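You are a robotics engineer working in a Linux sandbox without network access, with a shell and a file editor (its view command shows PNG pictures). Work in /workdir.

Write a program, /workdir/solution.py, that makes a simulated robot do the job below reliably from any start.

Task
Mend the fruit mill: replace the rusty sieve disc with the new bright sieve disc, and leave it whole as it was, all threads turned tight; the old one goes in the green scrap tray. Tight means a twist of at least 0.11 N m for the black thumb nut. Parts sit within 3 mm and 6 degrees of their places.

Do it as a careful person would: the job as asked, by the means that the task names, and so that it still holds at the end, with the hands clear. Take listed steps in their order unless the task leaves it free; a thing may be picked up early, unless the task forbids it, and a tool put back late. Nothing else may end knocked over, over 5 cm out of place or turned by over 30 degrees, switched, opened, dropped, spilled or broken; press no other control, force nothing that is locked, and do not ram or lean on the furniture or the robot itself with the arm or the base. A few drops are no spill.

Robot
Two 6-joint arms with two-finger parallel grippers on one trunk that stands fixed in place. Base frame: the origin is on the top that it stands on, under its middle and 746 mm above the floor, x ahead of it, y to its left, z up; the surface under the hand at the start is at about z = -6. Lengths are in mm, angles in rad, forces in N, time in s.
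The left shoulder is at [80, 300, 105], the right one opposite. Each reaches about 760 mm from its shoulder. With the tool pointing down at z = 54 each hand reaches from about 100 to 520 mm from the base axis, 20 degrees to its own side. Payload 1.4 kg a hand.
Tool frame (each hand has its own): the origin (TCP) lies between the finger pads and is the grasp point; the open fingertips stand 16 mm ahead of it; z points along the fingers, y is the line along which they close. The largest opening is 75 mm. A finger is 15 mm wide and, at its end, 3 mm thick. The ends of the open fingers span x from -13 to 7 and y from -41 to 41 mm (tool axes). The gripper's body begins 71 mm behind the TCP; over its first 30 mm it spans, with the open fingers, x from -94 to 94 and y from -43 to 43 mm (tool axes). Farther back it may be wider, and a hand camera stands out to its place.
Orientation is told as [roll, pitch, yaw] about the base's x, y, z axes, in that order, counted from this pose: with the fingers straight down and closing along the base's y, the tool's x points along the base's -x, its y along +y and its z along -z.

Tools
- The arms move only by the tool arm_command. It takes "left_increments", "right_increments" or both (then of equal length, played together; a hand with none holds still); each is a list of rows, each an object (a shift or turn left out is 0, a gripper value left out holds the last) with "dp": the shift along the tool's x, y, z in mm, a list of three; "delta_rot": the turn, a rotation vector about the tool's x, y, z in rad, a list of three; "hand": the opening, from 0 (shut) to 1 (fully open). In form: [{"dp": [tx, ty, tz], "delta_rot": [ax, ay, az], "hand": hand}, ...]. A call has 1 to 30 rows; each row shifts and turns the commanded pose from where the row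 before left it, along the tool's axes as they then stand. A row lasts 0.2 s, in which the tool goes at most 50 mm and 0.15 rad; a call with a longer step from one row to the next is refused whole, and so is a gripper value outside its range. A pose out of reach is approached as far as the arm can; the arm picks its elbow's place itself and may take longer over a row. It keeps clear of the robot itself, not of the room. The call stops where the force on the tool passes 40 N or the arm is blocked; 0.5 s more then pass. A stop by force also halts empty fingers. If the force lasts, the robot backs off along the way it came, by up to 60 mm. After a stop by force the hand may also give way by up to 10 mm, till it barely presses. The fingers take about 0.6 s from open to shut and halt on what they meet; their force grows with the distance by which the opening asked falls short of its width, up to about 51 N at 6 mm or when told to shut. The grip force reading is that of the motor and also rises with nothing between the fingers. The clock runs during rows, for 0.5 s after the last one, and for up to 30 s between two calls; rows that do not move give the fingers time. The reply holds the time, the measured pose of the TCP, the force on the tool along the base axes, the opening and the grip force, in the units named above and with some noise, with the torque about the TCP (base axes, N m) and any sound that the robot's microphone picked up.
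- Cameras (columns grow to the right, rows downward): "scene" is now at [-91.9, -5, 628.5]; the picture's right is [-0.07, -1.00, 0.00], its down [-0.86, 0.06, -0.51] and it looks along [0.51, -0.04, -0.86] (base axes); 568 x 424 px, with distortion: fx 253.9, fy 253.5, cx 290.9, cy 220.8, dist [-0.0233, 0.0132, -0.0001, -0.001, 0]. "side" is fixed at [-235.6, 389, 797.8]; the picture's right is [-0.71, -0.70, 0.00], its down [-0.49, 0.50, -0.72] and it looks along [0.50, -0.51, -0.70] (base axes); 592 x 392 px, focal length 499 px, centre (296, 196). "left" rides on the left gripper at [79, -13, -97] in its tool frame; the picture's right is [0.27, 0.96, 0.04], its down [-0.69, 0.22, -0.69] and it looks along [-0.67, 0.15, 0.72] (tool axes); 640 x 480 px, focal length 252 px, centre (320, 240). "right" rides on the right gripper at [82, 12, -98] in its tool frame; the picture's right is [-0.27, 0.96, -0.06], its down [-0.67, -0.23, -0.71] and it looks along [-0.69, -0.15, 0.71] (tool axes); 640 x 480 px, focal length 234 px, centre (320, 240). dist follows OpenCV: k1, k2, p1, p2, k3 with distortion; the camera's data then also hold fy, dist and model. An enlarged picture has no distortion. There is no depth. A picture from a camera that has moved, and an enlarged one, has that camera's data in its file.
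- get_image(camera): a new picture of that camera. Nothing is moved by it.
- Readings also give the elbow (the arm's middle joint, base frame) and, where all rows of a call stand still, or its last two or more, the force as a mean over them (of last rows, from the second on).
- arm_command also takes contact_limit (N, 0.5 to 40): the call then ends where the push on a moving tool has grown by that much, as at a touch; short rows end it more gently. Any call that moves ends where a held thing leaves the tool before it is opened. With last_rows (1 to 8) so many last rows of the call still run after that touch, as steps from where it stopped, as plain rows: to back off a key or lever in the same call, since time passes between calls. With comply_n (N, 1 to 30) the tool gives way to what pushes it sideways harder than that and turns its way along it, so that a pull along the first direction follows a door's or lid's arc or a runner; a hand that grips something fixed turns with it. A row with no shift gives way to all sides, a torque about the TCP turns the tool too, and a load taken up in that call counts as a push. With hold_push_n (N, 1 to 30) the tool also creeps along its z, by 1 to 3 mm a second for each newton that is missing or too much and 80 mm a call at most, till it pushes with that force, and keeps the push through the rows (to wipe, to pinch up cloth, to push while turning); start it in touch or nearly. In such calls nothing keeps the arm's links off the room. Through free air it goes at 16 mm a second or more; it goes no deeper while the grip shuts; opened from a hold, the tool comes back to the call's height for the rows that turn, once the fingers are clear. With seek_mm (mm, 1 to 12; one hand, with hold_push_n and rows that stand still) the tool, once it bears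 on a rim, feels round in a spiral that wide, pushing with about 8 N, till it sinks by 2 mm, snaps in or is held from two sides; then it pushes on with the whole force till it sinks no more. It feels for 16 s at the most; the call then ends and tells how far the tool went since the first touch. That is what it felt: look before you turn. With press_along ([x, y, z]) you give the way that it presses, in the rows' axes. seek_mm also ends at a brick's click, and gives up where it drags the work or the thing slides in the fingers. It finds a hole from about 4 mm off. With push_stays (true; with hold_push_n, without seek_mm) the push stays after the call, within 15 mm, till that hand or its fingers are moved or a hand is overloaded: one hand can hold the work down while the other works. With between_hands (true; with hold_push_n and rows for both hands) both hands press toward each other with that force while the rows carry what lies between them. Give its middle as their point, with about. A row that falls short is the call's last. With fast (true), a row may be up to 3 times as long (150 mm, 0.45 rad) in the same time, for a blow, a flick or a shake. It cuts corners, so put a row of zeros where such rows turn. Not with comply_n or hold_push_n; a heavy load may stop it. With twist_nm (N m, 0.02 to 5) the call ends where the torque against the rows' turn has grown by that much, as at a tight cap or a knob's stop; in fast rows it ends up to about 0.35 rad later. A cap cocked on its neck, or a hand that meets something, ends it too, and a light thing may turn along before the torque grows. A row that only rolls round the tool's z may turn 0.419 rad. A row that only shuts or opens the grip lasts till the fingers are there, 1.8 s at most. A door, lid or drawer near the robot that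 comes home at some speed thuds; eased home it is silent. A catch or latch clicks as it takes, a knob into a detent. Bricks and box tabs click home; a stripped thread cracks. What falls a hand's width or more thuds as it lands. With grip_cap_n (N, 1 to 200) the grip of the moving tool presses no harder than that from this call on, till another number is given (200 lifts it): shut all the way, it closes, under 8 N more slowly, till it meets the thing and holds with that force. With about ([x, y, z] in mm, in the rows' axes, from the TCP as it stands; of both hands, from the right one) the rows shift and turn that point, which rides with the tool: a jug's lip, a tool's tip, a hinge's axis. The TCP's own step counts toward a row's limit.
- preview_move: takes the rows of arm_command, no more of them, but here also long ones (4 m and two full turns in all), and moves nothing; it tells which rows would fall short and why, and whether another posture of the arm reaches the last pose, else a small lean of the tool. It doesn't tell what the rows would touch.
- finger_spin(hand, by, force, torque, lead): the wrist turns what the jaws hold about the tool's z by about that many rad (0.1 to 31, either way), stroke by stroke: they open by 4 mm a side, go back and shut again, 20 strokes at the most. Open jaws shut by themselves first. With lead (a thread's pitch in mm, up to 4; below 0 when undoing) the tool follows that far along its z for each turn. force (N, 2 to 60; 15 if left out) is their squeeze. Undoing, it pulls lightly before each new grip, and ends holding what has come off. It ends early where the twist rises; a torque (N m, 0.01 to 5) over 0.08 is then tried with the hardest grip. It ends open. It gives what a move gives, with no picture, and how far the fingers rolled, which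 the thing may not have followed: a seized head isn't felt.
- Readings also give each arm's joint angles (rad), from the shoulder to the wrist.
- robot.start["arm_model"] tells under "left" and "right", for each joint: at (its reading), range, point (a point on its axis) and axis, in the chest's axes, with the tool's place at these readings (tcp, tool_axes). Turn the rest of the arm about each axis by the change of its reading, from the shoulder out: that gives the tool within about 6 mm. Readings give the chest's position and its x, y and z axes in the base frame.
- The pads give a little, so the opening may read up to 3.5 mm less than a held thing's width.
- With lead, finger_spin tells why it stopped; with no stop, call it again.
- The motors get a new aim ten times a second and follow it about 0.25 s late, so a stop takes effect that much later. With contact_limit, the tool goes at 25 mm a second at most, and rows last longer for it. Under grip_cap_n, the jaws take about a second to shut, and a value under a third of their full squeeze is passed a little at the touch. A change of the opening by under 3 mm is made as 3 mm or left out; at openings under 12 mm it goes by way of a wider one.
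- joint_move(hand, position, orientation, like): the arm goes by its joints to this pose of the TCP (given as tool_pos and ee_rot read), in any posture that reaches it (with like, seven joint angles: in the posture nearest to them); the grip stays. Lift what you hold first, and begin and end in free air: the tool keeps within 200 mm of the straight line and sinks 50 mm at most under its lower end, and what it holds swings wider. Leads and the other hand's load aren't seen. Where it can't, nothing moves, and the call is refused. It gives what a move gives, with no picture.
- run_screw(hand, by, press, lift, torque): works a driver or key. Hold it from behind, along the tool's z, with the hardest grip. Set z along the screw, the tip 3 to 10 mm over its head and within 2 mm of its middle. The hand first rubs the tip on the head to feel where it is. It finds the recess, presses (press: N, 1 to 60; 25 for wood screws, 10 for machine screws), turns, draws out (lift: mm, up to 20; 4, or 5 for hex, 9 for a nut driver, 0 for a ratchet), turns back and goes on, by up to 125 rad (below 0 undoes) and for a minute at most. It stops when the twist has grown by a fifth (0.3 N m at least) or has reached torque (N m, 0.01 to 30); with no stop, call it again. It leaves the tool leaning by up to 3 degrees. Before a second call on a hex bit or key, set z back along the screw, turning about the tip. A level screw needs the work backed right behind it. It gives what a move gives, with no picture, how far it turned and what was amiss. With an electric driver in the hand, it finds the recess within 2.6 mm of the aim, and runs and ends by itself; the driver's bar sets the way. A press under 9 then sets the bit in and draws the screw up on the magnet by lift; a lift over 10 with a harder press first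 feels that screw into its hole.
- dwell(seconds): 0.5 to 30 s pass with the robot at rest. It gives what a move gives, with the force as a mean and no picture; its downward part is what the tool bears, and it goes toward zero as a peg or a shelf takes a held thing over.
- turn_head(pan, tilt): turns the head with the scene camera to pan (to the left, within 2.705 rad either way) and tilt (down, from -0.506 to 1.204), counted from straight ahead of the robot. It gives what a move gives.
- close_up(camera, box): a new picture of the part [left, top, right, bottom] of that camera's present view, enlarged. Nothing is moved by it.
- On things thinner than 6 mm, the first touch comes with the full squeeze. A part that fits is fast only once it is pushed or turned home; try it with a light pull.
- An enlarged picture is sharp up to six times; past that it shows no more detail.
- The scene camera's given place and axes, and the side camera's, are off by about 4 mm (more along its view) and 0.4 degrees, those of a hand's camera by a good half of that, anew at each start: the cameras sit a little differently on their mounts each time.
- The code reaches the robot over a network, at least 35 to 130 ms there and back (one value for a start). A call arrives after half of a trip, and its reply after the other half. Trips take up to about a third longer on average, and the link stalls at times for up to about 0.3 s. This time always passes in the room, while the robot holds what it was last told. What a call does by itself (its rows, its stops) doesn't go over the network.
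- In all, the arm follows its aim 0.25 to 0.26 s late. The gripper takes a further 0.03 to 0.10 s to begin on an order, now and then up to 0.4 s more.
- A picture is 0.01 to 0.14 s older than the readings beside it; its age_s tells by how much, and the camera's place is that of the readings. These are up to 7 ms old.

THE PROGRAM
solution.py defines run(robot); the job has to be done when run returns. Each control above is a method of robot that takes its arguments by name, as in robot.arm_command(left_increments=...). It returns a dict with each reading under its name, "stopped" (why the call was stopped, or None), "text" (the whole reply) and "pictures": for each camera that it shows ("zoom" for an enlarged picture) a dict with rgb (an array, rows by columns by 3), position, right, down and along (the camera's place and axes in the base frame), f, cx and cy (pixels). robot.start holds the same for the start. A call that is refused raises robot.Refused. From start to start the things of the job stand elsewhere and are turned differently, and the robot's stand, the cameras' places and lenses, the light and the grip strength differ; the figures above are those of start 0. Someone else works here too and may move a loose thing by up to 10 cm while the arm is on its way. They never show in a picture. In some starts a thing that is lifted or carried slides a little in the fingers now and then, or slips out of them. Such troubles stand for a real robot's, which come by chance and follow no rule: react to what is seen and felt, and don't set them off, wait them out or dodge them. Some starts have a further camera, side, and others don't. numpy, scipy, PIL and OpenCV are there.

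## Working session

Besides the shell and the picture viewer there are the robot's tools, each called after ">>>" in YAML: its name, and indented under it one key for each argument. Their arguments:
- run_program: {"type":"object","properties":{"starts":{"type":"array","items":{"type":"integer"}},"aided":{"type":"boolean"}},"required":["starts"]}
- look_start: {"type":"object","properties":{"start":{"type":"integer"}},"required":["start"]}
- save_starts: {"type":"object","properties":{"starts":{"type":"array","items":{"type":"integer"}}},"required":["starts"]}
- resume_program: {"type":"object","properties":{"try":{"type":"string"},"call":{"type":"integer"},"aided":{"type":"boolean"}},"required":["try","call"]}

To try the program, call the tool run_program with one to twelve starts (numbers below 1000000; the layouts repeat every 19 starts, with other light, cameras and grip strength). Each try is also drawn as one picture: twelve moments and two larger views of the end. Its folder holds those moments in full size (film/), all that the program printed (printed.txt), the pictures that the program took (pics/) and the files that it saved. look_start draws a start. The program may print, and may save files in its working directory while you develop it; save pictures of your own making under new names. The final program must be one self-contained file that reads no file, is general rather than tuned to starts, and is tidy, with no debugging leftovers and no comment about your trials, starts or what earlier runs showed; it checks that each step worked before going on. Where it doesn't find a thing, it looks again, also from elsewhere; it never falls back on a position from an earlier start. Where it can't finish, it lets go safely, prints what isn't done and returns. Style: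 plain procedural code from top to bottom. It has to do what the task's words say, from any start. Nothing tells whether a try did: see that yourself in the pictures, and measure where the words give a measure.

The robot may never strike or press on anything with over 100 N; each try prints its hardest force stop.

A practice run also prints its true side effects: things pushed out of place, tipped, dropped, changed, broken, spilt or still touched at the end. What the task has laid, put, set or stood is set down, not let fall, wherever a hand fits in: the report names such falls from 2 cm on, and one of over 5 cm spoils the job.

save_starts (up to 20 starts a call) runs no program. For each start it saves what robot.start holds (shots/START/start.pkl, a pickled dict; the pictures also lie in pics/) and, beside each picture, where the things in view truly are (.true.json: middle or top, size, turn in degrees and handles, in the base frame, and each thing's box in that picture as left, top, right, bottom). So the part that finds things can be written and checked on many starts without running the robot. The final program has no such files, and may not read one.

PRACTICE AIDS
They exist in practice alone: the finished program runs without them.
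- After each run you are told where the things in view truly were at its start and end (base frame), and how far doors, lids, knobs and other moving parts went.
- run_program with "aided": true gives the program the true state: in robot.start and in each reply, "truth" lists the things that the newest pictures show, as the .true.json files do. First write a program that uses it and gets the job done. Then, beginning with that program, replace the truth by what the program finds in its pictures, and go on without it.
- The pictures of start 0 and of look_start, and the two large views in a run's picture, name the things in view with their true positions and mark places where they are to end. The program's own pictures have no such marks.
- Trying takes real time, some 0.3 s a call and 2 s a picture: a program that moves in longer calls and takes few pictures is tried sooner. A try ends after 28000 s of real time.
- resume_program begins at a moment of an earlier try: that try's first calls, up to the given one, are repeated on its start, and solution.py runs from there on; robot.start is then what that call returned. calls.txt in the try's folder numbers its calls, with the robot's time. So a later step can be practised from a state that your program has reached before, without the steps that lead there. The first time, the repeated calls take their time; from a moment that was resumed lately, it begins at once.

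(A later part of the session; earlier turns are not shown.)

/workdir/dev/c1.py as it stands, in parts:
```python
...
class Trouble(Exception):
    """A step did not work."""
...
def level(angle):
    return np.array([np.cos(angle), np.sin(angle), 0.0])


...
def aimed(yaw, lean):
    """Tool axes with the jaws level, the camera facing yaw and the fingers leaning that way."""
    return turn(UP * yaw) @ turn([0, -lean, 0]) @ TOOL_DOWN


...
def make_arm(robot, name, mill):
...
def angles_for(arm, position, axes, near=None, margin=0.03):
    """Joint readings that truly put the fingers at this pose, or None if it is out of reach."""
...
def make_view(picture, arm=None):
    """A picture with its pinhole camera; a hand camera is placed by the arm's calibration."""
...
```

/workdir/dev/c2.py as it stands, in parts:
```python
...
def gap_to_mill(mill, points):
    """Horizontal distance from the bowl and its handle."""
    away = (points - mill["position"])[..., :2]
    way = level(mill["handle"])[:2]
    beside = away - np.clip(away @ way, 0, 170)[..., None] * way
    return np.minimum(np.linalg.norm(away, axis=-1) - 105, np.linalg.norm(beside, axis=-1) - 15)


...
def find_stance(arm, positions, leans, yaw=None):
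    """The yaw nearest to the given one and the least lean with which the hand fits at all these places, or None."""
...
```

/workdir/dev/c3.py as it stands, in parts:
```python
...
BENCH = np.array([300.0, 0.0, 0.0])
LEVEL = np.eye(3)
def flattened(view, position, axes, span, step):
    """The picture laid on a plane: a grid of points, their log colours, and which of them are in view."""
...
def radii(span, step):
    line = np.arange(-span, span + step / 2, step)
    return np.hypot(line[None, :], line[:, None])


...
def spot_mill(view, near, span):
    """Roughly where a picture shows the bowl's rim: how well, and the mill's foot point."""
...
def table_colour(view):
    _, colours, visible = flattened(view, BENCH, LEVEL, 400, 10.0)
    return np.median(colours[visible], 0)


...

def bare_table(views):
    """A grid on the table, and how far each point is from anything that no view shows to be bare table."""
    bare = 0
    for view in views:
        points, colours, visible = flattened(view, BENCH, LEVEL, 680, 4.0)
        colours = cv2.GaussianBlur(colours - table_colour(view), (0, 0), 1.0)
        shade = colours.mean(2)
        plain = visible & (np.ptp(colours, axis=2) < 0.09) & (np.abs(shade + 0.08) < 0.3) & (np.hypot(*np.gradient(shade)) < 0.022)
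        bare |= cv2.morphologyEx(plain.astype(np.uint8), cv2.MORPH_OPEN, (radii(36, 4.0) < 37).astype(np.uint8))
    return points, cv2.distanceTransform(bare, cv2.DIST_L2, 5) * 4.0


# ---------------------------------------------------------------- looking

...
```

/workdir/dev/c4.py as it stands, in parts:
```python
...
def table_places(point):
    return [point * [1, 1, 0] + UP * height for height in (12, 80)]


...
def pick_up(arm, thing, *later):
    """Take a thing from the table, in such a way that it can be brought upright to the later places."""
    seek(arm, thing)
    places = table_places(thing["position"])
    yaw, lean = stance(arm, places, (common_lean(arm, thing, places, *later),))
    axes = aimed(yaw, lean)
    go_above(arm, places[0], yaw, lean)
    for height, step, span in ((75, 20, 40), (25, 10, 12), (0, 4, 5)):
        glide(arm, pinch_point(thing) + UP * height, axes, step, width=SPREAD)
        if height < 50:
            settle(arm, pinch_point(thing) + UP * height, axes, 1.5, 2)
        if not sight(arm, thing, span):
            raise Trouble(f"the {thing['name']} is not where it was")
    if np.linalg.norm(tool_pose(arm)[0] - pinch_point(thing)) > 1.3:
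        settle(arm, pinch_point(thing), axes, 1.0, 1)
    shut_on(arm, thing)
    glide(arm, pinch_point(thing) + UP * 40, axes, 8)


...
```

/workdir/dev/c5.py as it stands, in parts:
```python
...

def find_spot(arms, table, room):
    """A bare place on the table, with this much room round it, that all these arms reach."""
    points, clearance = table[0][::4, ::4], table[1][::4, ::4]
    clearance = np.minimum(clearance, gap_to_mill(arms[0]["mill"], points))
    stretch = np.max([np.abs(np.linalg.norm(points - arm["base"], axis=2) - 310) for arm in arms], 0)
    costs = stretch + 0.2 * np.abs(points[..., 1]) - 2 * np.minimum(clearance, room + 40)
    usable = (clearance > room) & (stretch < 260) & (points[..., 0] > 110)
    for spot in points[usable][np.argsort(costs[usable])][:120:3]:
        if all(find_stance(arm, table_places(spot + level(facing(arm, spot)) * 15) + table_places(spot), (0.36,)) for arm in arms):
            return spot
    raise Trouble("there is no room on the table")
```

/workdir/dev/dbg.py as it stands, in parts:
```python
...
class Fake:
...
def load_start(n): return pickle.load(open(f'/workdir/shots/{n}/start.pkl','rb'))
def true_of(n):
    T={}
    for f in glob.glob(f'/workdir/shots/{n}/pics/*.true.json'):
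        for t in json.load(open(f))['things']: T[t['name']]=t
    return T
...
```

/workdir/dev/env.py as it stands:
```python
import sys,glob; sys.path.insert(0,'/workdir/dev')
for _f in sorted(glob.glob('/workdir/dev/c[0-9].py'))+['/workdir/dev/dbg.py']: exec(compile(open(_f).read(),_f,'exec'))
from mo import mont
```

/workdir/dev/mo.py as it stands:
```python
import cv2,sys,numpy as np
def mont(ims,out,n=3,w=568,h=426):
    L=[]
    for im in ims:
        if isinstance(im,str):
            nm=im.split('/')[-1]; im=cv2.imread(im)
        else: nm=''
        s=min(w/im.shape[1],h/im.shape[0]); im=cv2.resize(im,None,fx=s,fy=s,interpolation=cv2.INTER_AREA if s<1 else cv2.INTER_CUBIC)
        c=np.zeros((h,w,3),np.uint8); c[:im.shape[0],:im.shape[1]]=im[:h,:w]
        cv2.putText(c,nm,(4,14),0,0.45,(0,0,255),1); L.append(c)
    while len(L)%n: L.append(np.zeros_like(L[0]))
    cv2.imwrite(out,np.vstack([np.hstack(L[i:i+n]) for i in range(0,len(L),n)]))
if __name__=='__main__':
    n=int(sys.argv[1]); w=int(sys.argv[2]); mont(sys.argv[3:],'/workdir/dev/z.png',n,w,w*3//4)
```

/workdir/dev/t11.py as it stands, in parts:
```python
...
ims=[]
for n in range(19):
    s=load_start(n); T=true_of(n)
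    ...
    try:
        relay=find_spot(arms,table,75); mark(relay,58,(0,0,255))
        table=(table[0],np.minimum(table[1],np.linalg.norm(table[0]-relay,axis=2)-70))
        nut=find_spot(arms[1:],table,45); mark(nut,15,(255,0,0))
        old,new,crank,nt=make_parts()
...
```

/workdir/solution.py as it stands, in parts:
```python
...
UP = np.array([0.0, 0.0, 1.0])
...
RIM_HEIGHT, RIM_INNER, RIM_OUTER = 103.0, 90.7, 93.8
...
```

View /workdir/dev/z.png

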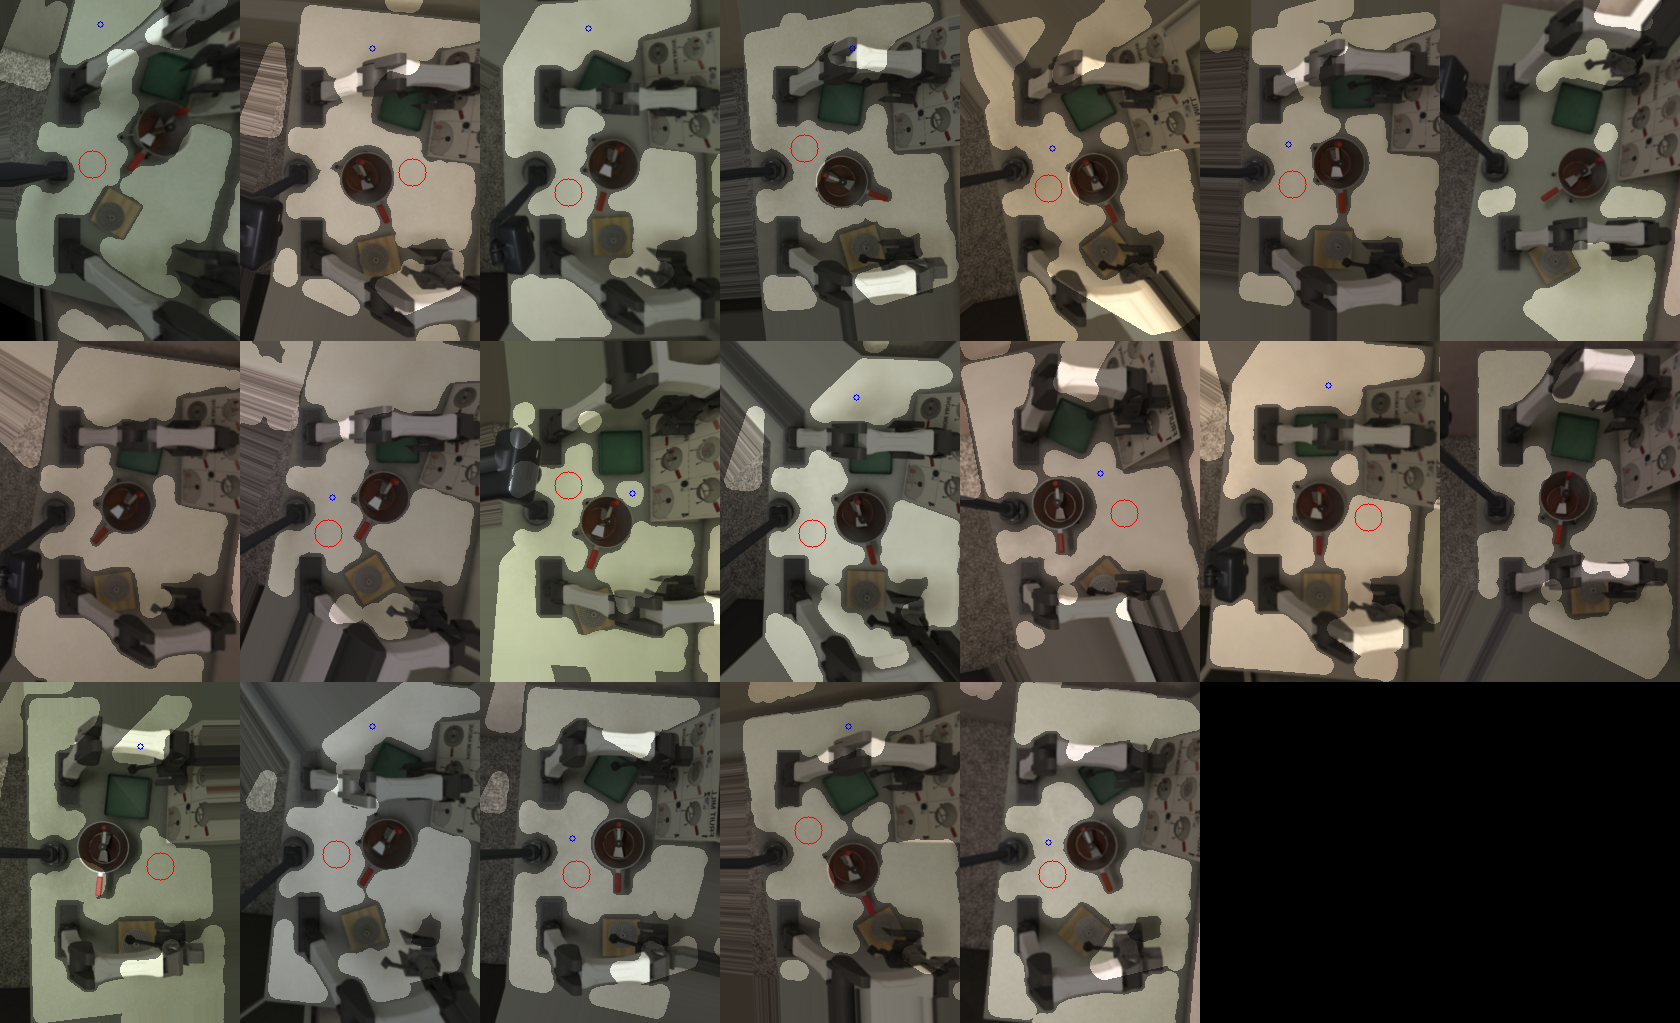

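```bash
cd /workdir; cat > dev/t12.py <<'EOF'
exec(open('/workdir/dev/env.py').read())
for n in (7,13,14):
    s=load_start(n); T=true_of(n)
    c=np.array(T['black thumb nut']['centre'])*[1,1,0]
    mill=dict(position=c,handle=np.radians(T['steel fruit mill']['yaw'])+np.pi)
    arms=[make_arm(Fake(s),h,mill) for h in('left','right')]
    views=[make_view(s['pictures'][k]) for k in('scene','side') if k in s['pictures']]
    P,C=bare_table(views); print(n,c,[a['base'] for a in arms])
    for y in range(-160,240,20):
        row=''
        for x in range(100,600,20):
            p=np.array([x,y,0.]); cl=min(C[(y+680)//4,(x+380)//4],gap_to_mill(mill,p))
            if cl<60: row+='  . '; continue
            row+='%3d'%cl+' lr*'[sum((k+1)*bool(find_stance(a,table_places(p),(0.36,))) for k,a in enumerate(arms))]
        print('%4d'%y,row)
a=arms[1]
for lean in (.2,.3,.36,.4,.5,.6):
    print(lean,[max([r for r in range(300,700,5) if angles_for(a,a['base']+level(0)*r+UP*z,aimed(sw,lean),margin=.06) is not None],default=0) for z in (12,50,80) for sw in (0,.6,1.2)])
EOF
python3 dev/t12.py
```

```text
7 [258. -38.   0.] [array([ 59.9, 300.1,   0. ]), array([  59.9, -299.9,    0. ])]
-160   .   .   .   .   .   .   .   .   .   .   .   .   .   .   .   .   .   .   .   .   .   .   .   .   . 
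-140   .   .   .   .   .   .   .   .   .   .   .   .   .   .   .   .   .   .   .   .   .   .   .   .   . 
-120   .   .   .   .   .   .   .   .   .   .   .   .   .   .   .   .   .   .   .   .   .   .   .   .   . 
-100  64l  .   .   .   .   .   .   .   .   .   .   .   .   .   .   .   .   .   .   .   .   .   .   .   . 
 -80   .   .   .   .   .   .   .   .   .   .   .   .   .   .   .   .   .   .   .   .   .   .   .   .   . 
 -60   .   .   .   .   .   .   .   .   .   .   .   .   .   .   .   .   .   .   .   .   .   .   .   .   . 
 -40   .   .   .   .   .   .   .   .   .   .   .   .   .   .   .   .   .   .   .   .   .   .   .   .   . 
 -20   .   .   .   .   .   .   .   .   .   .   .   .   .   .   .   .   .   .   .   .   .   .   .   .   . 
   0   .   .   .   .   .   .   .   .   .   .   .   .   .   .   .   .   .   .   .   .   .   .   .   .   . 
  20   .   .   .   .   .   .   .   .   .   .   .   .   .   .   .   .   .   .   .   .   .   .   .   .   . 
  40   .   .   .   .   .   .   .   .   .   .   .   .   .   .   .   .   .   .  74* 69l 63l  .   .   .   . 
  60   .   .   .   .   .   .   .   .   .   .   .   .   .   .   .   .   .  67* 84l 87l 83l 78l 74  71  67 
  80   .   .   .   .   .   .   .   .   .   .   .   .   .   .   .   .   .  75l 93l107l103l 98l 94l 91  87 
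 100   .   .   .   .   .   .   .   .   .   .   .   .   .   .   .   .  72l 87l103l119l122l118l114l111  93 
 120   .   .   .   .   .   .   .   .   .   .   .   .   .   .   .  72l 87l100l115l131l142l135l129l109l 89 
 140   .   .   .   .   .   .   .   .   .   .   .   .   .  67l 75l 87l100l115l128l132l122l116l111l104l 85 
 160   .   .   .   .   .   .   .  64* 64* 64* 65* 69* 78l 84l 93l103l115l128l128l116l104l 98l 91l 87l 80 
 180   .   .   .   .   .   .   .   .   .   .   .   .  62l 76l 92l107l109l108l108l100l 88l 78l 72l 67l 64l
 200   .   .   .   .   .   .   .   .   .   .   .   .   .  64l 79l 93l 89l 88l 88l 87l 72l 60l  .   .   . 
 220   .   .   .   .   .   .   .   .   .   .   .   .   .   .  69l 73l 69l 68l 68l 67l 60l  .   .   .   . 
13 [254. -27.   0.] [array([ 60. , 300.2,   0. ]), array([  60. , -299.8,    0. ])]
-160   .   .   .   .   .   .   .   .   .   .   .   .   .   .   .   .   .   .   .   .   .   .   .   .   . 
-140   .   .   .   .   .   .   .   .   .   .   .   .   .   .   .   .   .   .   .   .   .   .   .   .   . 
-120  61*  .   .   .   .   .   .   .   .   .   .   .   .   .   .   .   .   .   .   .   .   .   .   .   . 
-100  62*  .   .   .   .   .   .   .   .   .   .   .   .   .   .   .   .   .   .   .   .   .   .   .   . 
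 -80   .   .   .   .   .   .   .   .   .   .   .   .   .   .   .   .   .   .   .   .   .   .   .   .   . 
 -60   .   .   .   .   .   .   .   .   .   .   .   .   .   .   .   .   .   .   .   .   .   .   .   .   . 
 -40   .   .   .   .   .   .   .   .   .   .   .   .   .   .   .   .   .   .   .   .   .   .   .   .   . 
 -20   .   .   .   .   .   .   .   .   .   .   .   .   .   .   .   .   .   .   .   .   .   .   .   .   . 
   0   .   .   .   .   .   .   .   .   .   .   .   .   .   .   .   .   .   .   .   .   .   .   .   .   . 
  20   .   .   .   .   .   .   .   .   .   .   .   .   .   .   .   .   .   .   .   .   .   .   .   .   . 
  40   .   .   .   .   .   .   .   .   .   .   .   .   .   .   .   .   .   .  67* 63l  .   .   .   .   . 
  60   .   .   .   .   .   .   .   .   .   .   .   .   .   .   .   .   .   .  74l 83l 77l 73l 72  75  76 
  80   .  63*  .   .   .   .   .   .   .   .   .   .   .   .   .   .   .  67l 83l100l 97l 93l 92l 95  96 
 100   .  75* 65l  .   .   .   .   .   .   .   .   .   .   .   .   .  64l 80l 95l 98l 94l 92l 89l 85  84 
 120  64* 66* 70*  .   .   .   .   .   .   .   .   .   .   .   .  64l 78l 92l 88l 78l 74l 72l 69l 65l 64 
 140   .   .   .   .   .   .   .   .   .   .   .   .   .   .   .   .  75l 88l 72l 60l  .   .   .   .   . 
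 160   .   .   .   .   .   .   .   .   .   .   .   .   .   .   .   .  67l 78l 60l  .   .   .   .   .   . 
 180   .   .   .   .   .   .   .   .   .   .   .   .   .   .   .   .  61l 60l  .   .   .   .   .   .   . 
 200   .   .   .   .   .   .   .   .   .   .   .   .   .   .   .   .   .   .   .   .   .   .   .   .   . 
 220   .   .   .   .   .   .   .   .   .   .   .   .   .   .   .   .   .   .   .   .   .   .   .   .   . 
14 [205. -26.   0.] [array([ 59.8, 300. ,   0. ]), array([  59.8, -300. ,    0. ])]
-160   .   .   .   .   .   .   .   .   .   .   .   .   .   .   .   .   .   .   .   .   .   .   .   .   . 
-140   .   .   .   .   .   .   .   .   .   .   .   .   .   .   .   .   .   .   .   .   .   .   .   .   . 
-120   .   .   .   .   .   .   .   .   .   .   .   .   .   .   .   .   .   .   .   .   .   .   .   .   . 
-100   .   .   .   .   .   .   .   .   .   .   .   .   .   .   .   .   .   .   .   .   .   .   .   .   . 
 -80   .   .   .   .   .   .   .   .   .   .   .   .   .   .   .   .   .   .   .   .   .   .   .   .   . 
 -60   .   .   .   .   .   .   .   .   .   .   .   .   .   .   .   .   .   .   .   .   .   .   .   .   . 
 -40   .   .   .   .   .   .   .   .   .   .   .   .   .   .   .   .   .   .   .   .   .   .   .   .   . 
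 -20   .   .   .   .   .   .   .   .   .   .   .   .   .   .   .   .   .   .   .   .   .   .   .   .   . 
   0   .   .   .   .   .   .   .   .   .   .   .   .   .   .   .   .   .   .   .   .   .   .   .   .   . 
  20   .   .   .   .   .   .   .   .   .   .   .   .   .   .   .   .  71*  .   .   .   .   .   .   .   . 
  40   .   .   .   .   .   .   .   .   .   .   .   .   .   .   .  65* 83* 74* 64* 60l 60l 60l  .   .   . 
  60   .   .   .   .   .   .   .   .   .   .   .   .   .   .   .  72* 91* 90* 84l 80l 80l 80l 76  63   . 
  80   .   .   .   .   .   .   .   .   .   .   .   .   .   .  70* 84*100*108l104l100l100l100l 84l 64   . 
 100   .   .   .   .   .   .   .   .   .   .   .   .   .  63* 83* 98*112l128l124l120l120l104l 84l 64   . 
 120  73*  .   .   .   .   .   .   .   .   .   .   .   .  71* 87*107l126l140l144l140l127l107l 87l 67l  . 
 140   .   .   .   .   .   .   .   .   .   .   .  60* 71* 83l 99l115l120l124l131l138l128l108l 88l 68l  . 
 160   .   .   .   .   .   .   .   .   .   .  63l 80l 87l 96l 96l 96l100l104l113l118l114l108l 88l 68l  . 
 180   .   .   .   .   .   .   .   .   .   .  67l 76l 76l 76l 76l 76l 80l 87l 95l 98l 94l 93l 91l 71l  . 
 200   .   .   .   .   .   .   .   .   .   .   .   .   .   .   .   .  60l 69l 78l 78l 74l 73l 72l 67l  . 
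 220   .   .   .   .   .   .   .   .   .   .   .   .   .   .   .   .   .   .  60l 60l  .   .   .   .   . 
0.2 [515, 515, 510, 500, 500, 490, 485, 480, 470]
0.3 [545, 535, 520, 530, 525, 500, 515, 510, 480]
0.36 [560, 550, 525, 545, 535, 510, 530, 525, 490]
0.4 [570, 560, 530, 555, 545, 510, 545, 530, 495]
0.5 [595, 580, 540, 585, 565, 525, 570, 555, 505]
0.6 [620, 600, 545, 610, 590, 530, 600, 580, 515]
```

```bash
cd /workdir; python3 - <<'EOF'
import re
p='dev/c3.py'; s=open(p).read()
s=s.replace('''    _, colours, visible = flattened(view, BENCH, LEVEL, 400, 10.0)
    return np.median(colours[visible], 0)
''','''    _, colours, visible = flattened(view, BENCH, LEVEL, 320, 8.0)
    shade = colours.mean(2)
    rough = cv2.morphologyEx(shade, cv2.MORPH_GRADIENT, np.ones((5, 5), np.uint8))
    even = visible & (rough <= np.percentile(rough[visible], 35))
    return np.median(colours[even & (shade >= np.percentile(shade[even], 35))], 0)
''')
open(p,'w').write(s)
p='dev/c5.py'; s=open(p).read()
s=s[:s.index('def find_spot')]+'''def find_spot(arms, table, room):
    """A bare place on the table, with this much room round it, that all these arms reach."""
    points, clearance = table[0][::2, ::2], table[1][::2, ::2]
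    clearance = np.minimum(clearance, gap_to_mill(arms[0]["mill"], points))
    stretch = np.max([np.abs(np.linalg.norm(points - arm["base"], axis=2) - 300) for arm in arms], 0)
    costs = stretch + 0.2 * np.abs(points[..., 1]) - 4 * np.minimum(clearance, room + 30)
    for lean in (0.36, 0.6):
        usable = (clearance > room) & (stretch < 140 + 250 * lean) & (points[..., 0] > 100) & (np.abs(points[..., 1]) < 540)
        for spot in points[usable][np.argsort(costs[usable])][:80:2]:
            if all(find_stance(arm, table_places(spot), (lean,)) for arm in arms):
                return spot
    raise Trouble("there is no room on the table")
'''
open(p,'w').write(s)
p='dev/c4.py'; s=open(p).read()
s=s.replace('for height in (12, 80)]','for height in (12, 75)]').replace('((75, 20, 40), (25, 10, 12), (0, 4, 5))','((55, 20, 40), (22, 10, 12), (0, 4, 5))')
open(p,'w').write(s)
EOF
sed -i 's/table,75)/table,70)/; s/table,45)/table,40)/' dev/t11.py; python3 dev/t11.py
```

```text
0 2 [156.   0.   0.] [315, 315] [ 180. -136.    0.] 0.0 0.18 [3.]
1 2 [ 212. -192.    0.] [515, 186] [ 316. -456.    0.] 0.0 0.18 [3.]
2 2 [140.  80.   0.] [234, 388] [ 108. -104.    0.] 0.0 0.18 [3.]
3 2 [124. -96.   0.] [401, 214] [ 300. -480.    0.] 0.0 0.26 [2.6]
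4 2 [140. -96.   0.] [404, 219] [132.  48.   0.] 0.0 0.34 [2.6]
5 2 [148.  96.   0.] [222, 406] [132. -56.   0.] 0.0 0.18 [2.6]
6 2 [156. -80.   0.] [392, 240] [132.  56.   0.] 0.0 0.34 [2.2]
7 2 [460.  40.   0.] [477, 525] [ 332. -432.    0.] 0.0 0.18 [3.]
8 2 [156.   0.   0.] [315, 315] [ 316. -456.    0.] 0.0 0.18 [3.]
9 2 [124. -96.   0.] [401, 214] [380. -80.   0.] 0.0 0.26 [2.6]
10 2 [140.  88.   0.] [227, 396] [140. -48.   0.] 0.0 0.18 [2.6]
11 2 [428.   0.   0.] [475, 475] [ 332. -168.    0.] 0.0 0.18 [3.]
12 2 [108. 104.   0.] [202, 407] [ 284. -496.    0.] 0.0 0.18 [3.]
13 2 [116. 104.   0.] [204, 408] [ 316. -496.    0.] 0.0 0.18 [3.]
14 2 [428.  64.   0.] [437, 518] [ 332. -424.    0.] 0.0 0.18 [3.]
15 2 [164.  24.   0.] [295, 340] [ 188. -120.    0.] 0.0 0.18 [2.6]
16 2 [156.  80.   0.] [240, 392] [156. -64.   0.] 0.0 0.18 [2.6]
17 2 [140. -96.   0.] [404, 219] [ 300. -480.    0.] 0.0 0.42 [2.6]
18 2 [148.  88.   0.] [230, 398] [140. -56.   0.] 0.0 0.18 [2.6]
```

View /workdir/dev/z.png

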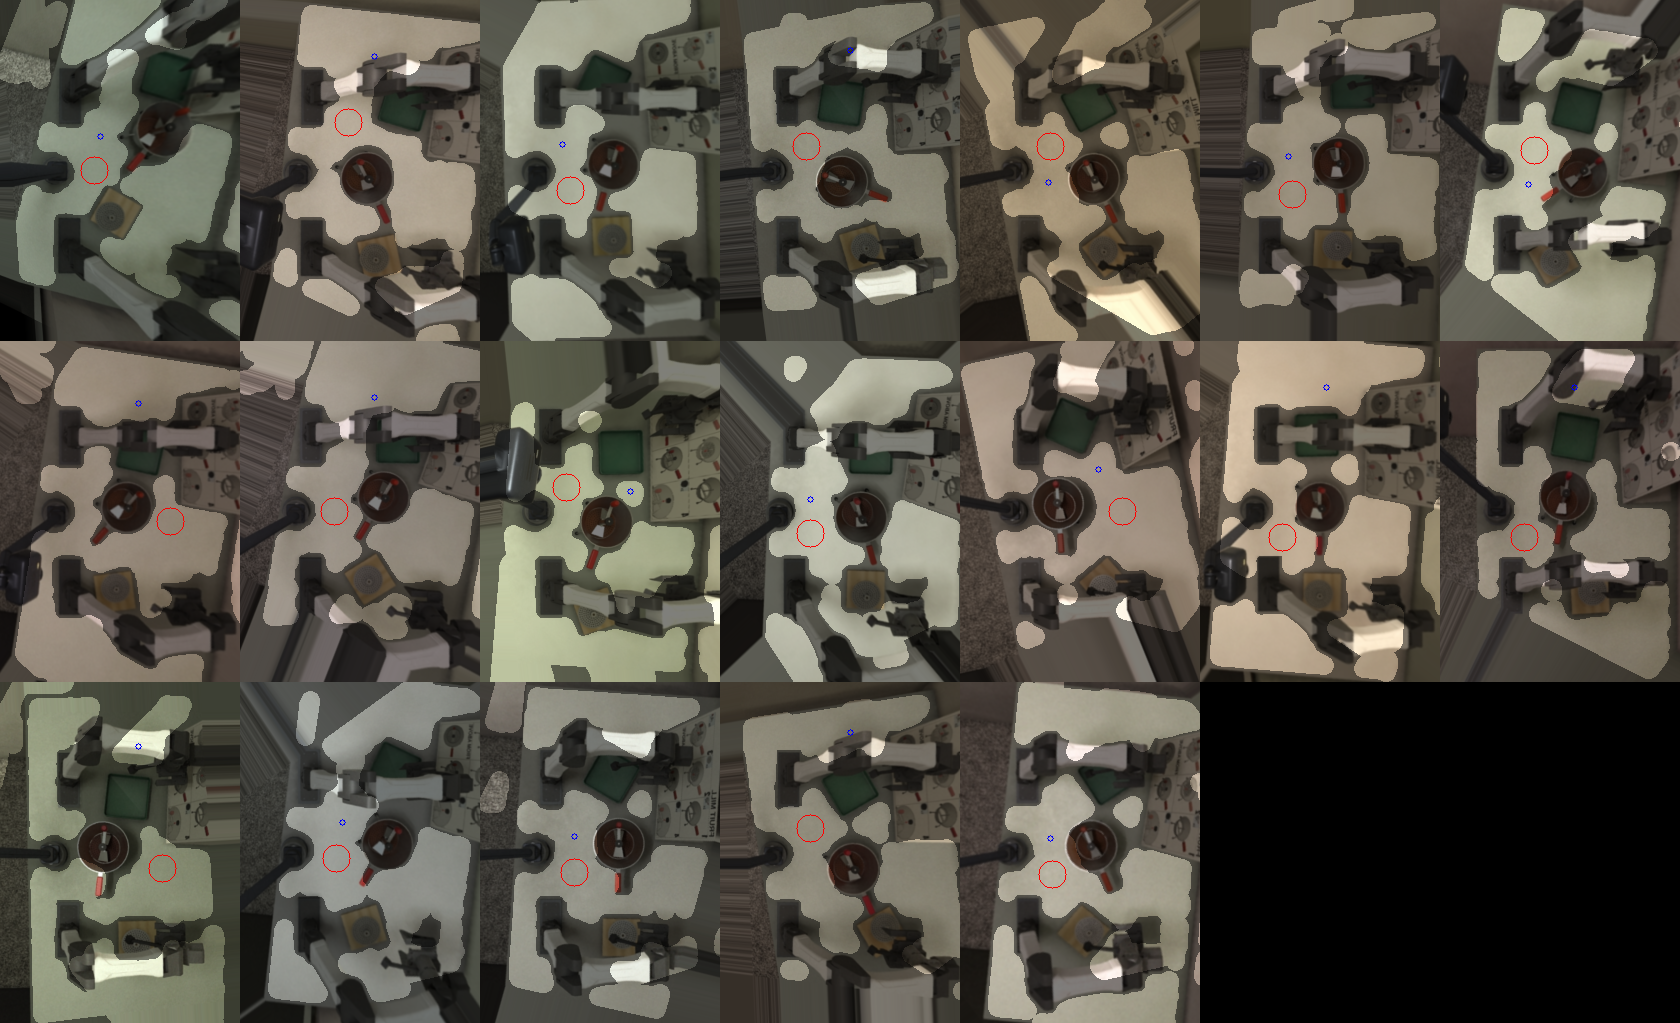

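>>> save_starts:
  starts: [19,20,21,22,23,24,25,26,27,28,29,30,31,32,33,34,35,36,37,38]

```text
shots/19: start.pkl, pics/000_scene.true.json, pics/000_right.true.json, pics/000_left.true.json, pics/000_side.true.json
shots/20: start.pkl, pics/000_scene.true.json, pics/000_right.true.json, pics/000_left.true.json, pics/000_side.true.json
shots/21: start.pkl, pics/000_scene.true.json, pics/000_right.true.json, pics/000_left.true.json, pics/000_side.true.json
shots/22: start.pkl, pics/000_scene.true.json, pics/000_right.true.json, pics/000_left.true.json, pics/000_side.true.json
shots/23: start.pkl, pics/000_scene.true.json, pics/000_right.true.json, pics/000_left.true.json, pics/000_side.true.json
shots/24: start.pkl, pics/000_scene.true.json, pics/000_right.true.json, pics/000_left.true.json, pics/000_side.true.json
shots/25: start.pkl, pics/000_scene.true.json, pics/000_right.true.json, pics/000_left.true.json, pics/000_side.true.json
shots/26: start.pkl, pics/000_scene.true.json, pics/000_right.true.json, pics/000_left.true.json, pics/000_side.true.json
shots/27: start.pkl, pics/000_scene.true.json, pics/000_right.true.json, pics/000_left.true.json, pics/000_side.true.json
shots/28: start.pkl, pics/000_scene.true.json, pics/000_right.true.json, pics/000_left.true.json, pics/000_side.true.json
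shots/29: start.pkl, pics/000_scene.true.json, pics/000_right.true.json, pics/000_left.true.json, pics/000_side.true.json
shots/30: start.pkl, pics/000_scene.true.json, pics/000_right.true.json, pics/000_left.true.json, pics/000_side.true.json
shots/31: start.pkl, pics/000_scene.true.json, pics/000_right.true.json, pics/000_left.true.json, pics/000_side.true.json
shots/32: start.pkl, pics/000_scene.true.json, pics/000_right.true.json, pics/000_left.true.json, pics/000_side.true.json
shots/33: start.pkl, pics/000_scene.true.json, pics/000_right.true.json, pics/000_left.true.json, pics/000_side.true.json
shots/34: start.pkl, pics/000_scene.true.json, pics/000_right.true.json, pics/000_left.true.json, pics/000_side.true.json
shots/35: start.pkl, pics/000_scene.true.json, pics/000_right.true.json, pics/000_left.true.json, pics/000_side.true.json
shots/36: start.pkl, pics/000_scene.true.json, pics/000_right.true.json, pics/000_left.true.json, pics/000_side.true.json
shots/37: start.pkl, pics/000_scene.true.json, pics/000_right.true.json, pics/000_left.true.json, pics/000_side.true.json
shots/38: start.pkl, pics/000_scene.true.json, pics/000_right.true.json, pics/000_left.true.json, pics/000_side.true.json
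```

```bash
cd /workdir; cat > dev/t13.py <<'EOF'
exec(open('/workdir/dev/env.py').read())
for n in list(range(0,3))+list(range(19,39)):
    s=load_start(n); T=true_of(n); p=s['pictures']['scene']
    v=make_view(p); sc,f=spot_mill(v,BENCH,400)
    print(n,list(s['pictures'])[-1],p['position'],p['rgb'].shape[1],round(p['f']),'head pan, tilt' in s,T['black thumb nut']['centre'],T['steel fruit mill']['yaw'],T['paddle crank']['yaw'],T['bright sieve disc']['centre'][:2],T['green scrap tray']['centre'][:2],round(sc,2),f[:2]-T['black thumb nut']['centre'][:2])
EOF
python3 dev/t13.py
```

```text
0 side [-91.9  -5.  628.5] 568 254 True [355.0, -144.0, 115.0] -51.0 -51.0 [217.0, 179.0] [436.0, -374.0] 0.68 [-3.  6.]
1 side [ -94.4 -139.  1106.4] 568 517 False [243.0, 7.0, 117.0] -116.0 -116.0 [304.0, 334.0] [419.0, -267.0] 0.86 [7. 9.]
2 side [-164.6 -322.5 1380.7] 568 543 False [275.0, -49.0, 115.0] -74.0 -74.0 [302.0, 263.0] [268.0, -355.0] 0.88 [1. 5.]
19 side [-90.8  -3.6 629.6] 568 298 True [355.0, -144.0, 115.0] -51.0 -51.0 [217.0, 179.0] [436.0, -374.0] 0.72 [-1. -4.]
20 side [ -52.4  -98.4 1125.6] 568 544 False [243.0, 7.0, 117.0] -116.0 -116.0 [304.0, 334.0] [419.0, -267.0] 0.88 [3. 3.]
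21 side [ 298.8   39.  1116.5] 568 424 False [275.0, -49.0, 115.0] -74.0 -74.0 [302.0, 263.0] [268.0, -355.0] 0.89 [-1. -5.]
22 side [  44.5   42.6 1129.5] 568 531 False [260.0, 38.0, 118.0] -158.0 -158.0 [367.0, 302.0] [271.0, -271.0] 0.89 [2. 4.]
23 side [-232.4   43.8 1362.8] 568 543 False [306.0, 19.0, 115.0] -117.0 -117.0 [357.0, 316.0] [290.0, -263.0] 0.88 [ 4. -3.]
24 side [ -76.   -50.2 1083. ] 568 558 False [307.0, -30.0, 121.0] -95.0 -95.0 [323.0, 295.0] [380.0, -329.0] 0.87 [ 3. -2.]
25 side [  96.1 -144.1 1091.1] 568 489 False [324.0, 42.0, 115.0] -34.0 -34.0 [239.0, 374.0] [327.0, -235.0] 0.89 [6. 6.]
26 side [ -89.  -287.7 1413.2] 568 533 False [258.0, -38.0, 115.0] -48.0 -48.0 [239.0, 298.0] [339.0, -247.0] 0.87 [2. 8.]
27 side [ 239.8   -1.4 1157.5] 568 394 False [322.0, -68.0, 113.0] -59.0 -59.0 [287.0, 275.0] [403.0, -275.0] 0.88 [8. 0.]
28 side [ -36.   106.5 1106.2] 568 554 False [242.0, 48.0, 115.0] -70.0 -70.0 [219.0, 403.0] [334.0, -231.0] 0.89 [-6.  2.]
29 side [-89.    2.9 631.6] 568 279 True [304.0, -8.0, 118.0] -106.0 -106.0 [342.0, 329.0] [362.0, -238.0] 0.82 [ 4. -6.]
30 side [ 407.8  -73.4 1166.5] 568 536 False [185.0, -17.0, 116.0] -93.0 -93.0 [351.0, 310.0] [234.0, -337.0] 0.9 [-3.  1.]
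31 side [ -43.7 -123.2 1115.7] 568 467 False [236.0, -27.0, 120.0] -90.0 -90.0 [256.0, 337.0] [248.0, -295.0] 0.88 [-14.  -5.]
32 side [ -98.9 -176.3 1431.2] 568 549 False [254.0, -27.0, 121.0] -81.0 -81.0 [378.0, 317.0] [307.0, -290.0] 0.88 [-2.  3.]
33 side [ 401.3  406.9 1443.9] 568 532 False [205.0, -26.0, 118.0] -84.0 -84.0 [328.0, 350.0] [291.0, -229.0] 0.89 [ 1. 10.]
34 side [ -40.1  100.5 1091.4] 568 414 False [351.0, -56.0, 113.0] -58.0 -58.0 [288.0, 321.0] [398.0, -328.0] 0.87 [ 1. -4.]
35 side [ 469.1  115.4 1108. ] 568 424 False [329.0, -33.0, 113.0] -89.0 -89.0 [346.0, 327.0] [300.0, -306.0] 0.91 [-5. -9.]
36 side [-88.3 514.1 899.8] 568 543 False [292.0, 42.0, 119.0] -114.0 -114.0 [443.0, 285.0] [300.0, -267.0] 0.83 [-8. -2.]
37 side [ -60.3 -175.2 1423. ] 568 560 False [315.0, -29.0, 117.0] -113.0 -113.0 [303.0, 320.0] [372.0, -292.0] 0.87 [ 9. -1.]
38 side [-84.1  -3.  637.7] 568 259 True [355.0, -144.0, 115.0] -51.0 -51.0 [217.0, 179.0] [436.0, -374.0] 0.7 [9. 0.]
```

```bash
cd /workdir; python3 - <<'EOF'
p='dev/c3.py'; s=open(p).read()
a=s.index('def bare_table'); b=s.index('# ---------------------------------------------------------------- looking')
s=s[:a]+'''def bare_table(view, mill):
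    """A grid on the table, and how far each of its points is from the mill and from all else that the view shows."""
    points, colours, visible = flattened(view, BENCH, LEVEL, 680, 4.0)
    colours = cv2.GaussianBlur(colours - table_colour(view), (0, 0), 1.0)
    shade = colours.mean(2)
    plain = visible & (np.ptp(colours, axis=2) < 0.09) & (np.abs(shade + 0.12) < 0.33) & (np.hypot(*np.gradient(shade)) < 0.022)
    for height in (RIM_HEIGHT / 2, RIM_HEIGHT):
        plain |= gap_to_mill(mill, points + (view["position"] - points) * height / view["position"][2]) < 12
    bare = cv2.morphologyEx(plain.astype(np.uint8), cv2.MORPH_OPEN, (radii(36, 4.0) < 37).astype(np.uint8))
    return points, np.minimum(cv2.distanceTransform(bare, cv2.DIST_L2, 5) * 4.0, gap_to_mill(mill, points))


'''+s[b:]
open(p,'w').write(s)
p='dev/c5.py'; s=open(p).read()
s=s.replace('''    clearance = np.minimum(clearance, gap_to_mill(arms[0]["mill"], points))\n''','')
open(p,'w').write(s)
p='dev/t11.py'; s=open(p).read()
s=s.replace('range(19)','range(int(sys.argv[1]),int(sys.argv[1])+20)').replace('bare_table(views)','bare_table(views[0],mill)').replace("c=np.array(T['black thumb nut']['centre'])*[1,1,0]","c=spot_mill(make_view(s['pictures']['scene']),BENCH,400)[1]")
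open(p,'w').write(s)
EOF
python3 dev/t11.py 0 | grep room; python3 dev/t11.py 19
```

```text
19 2 [156. -88.   0.] [400, 233] [132.  40.   0.] 0.0 0.18 [3.]
20 2 [452.  24.   0.] [479, 508] [ 244. -168.    0.] 0.0 0.18 [3.]
21 2 [140.  72.   0.] [242, 380] [ 108. -104.    0.] 0.0 0.18 [3.]
22 2 [132. -96.   0.] [403, 216] [380. -96.   0.] 0.0 0.3 [2.6]
23 2 [140.  96.   0.] [219, 404] [148. -48.   0.] 0.0 0.34 [2.6]
24 2 [148.  88.   0.] [230, 398] [140. -48.   0.] 0.0 0.18 [2.6]
25 2 [164. -64.   0.] [379, 258] [140.  72.   0.] 0.0 0.38 [2.2]
26 2 [444.  56.   0.] [455, 524] [ 324. -440.    0.] 0.1 0.18 [3.]
27 2 [164.  16.   0.] [302, 333] [ 164. -128.    0.] 0.0 0.18 [3.]
28 2 [124. -96.   0.] [401, 214] [364. -56.   0.] 0.0 0.26 [2.6]
29 2 [140.  88.   0.] [227, 396] [140. -48.   0.] 0.0 0.18 [2.6]
30 2 [428.   0.   0.] [475, 475] [ 340. -160.    0.] 0.0 0.18 [3.]
31 2 [412.  48.   0.] [433, 495] [ 252. -536.    0.] 0.0 0.18 [3.]
32 2 [116. 104.   0.] [204, 408] [ 292. -488.    0.] 0.0 0.18 [3.]
33 2 [428.  80.   0.] [429, 529] [388. -64.   0.] 0.0 0.18 [3.]
34 2 [172.  24.   0.] [298, 343] [ 188. -120.    0.] 0.0 0.18 [2.6]
35 2 [148. -24.   0.] [336, 290] [ 196. -160.    0.] 0.0 0.18 [2.6]
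36 2 [140. -96.   0.] [404, 219] [ 300. -480.    0.] 0.0 0.38 [2.6]
37 2 [164.  88.   0.] [236, 402] [148. -56.   0.] 0.0 0.18 [2.6]
38 2 [164.   0.   0.] [317, 317] [ 188. -136.    0.] 0.0 0.18 [3.]
```

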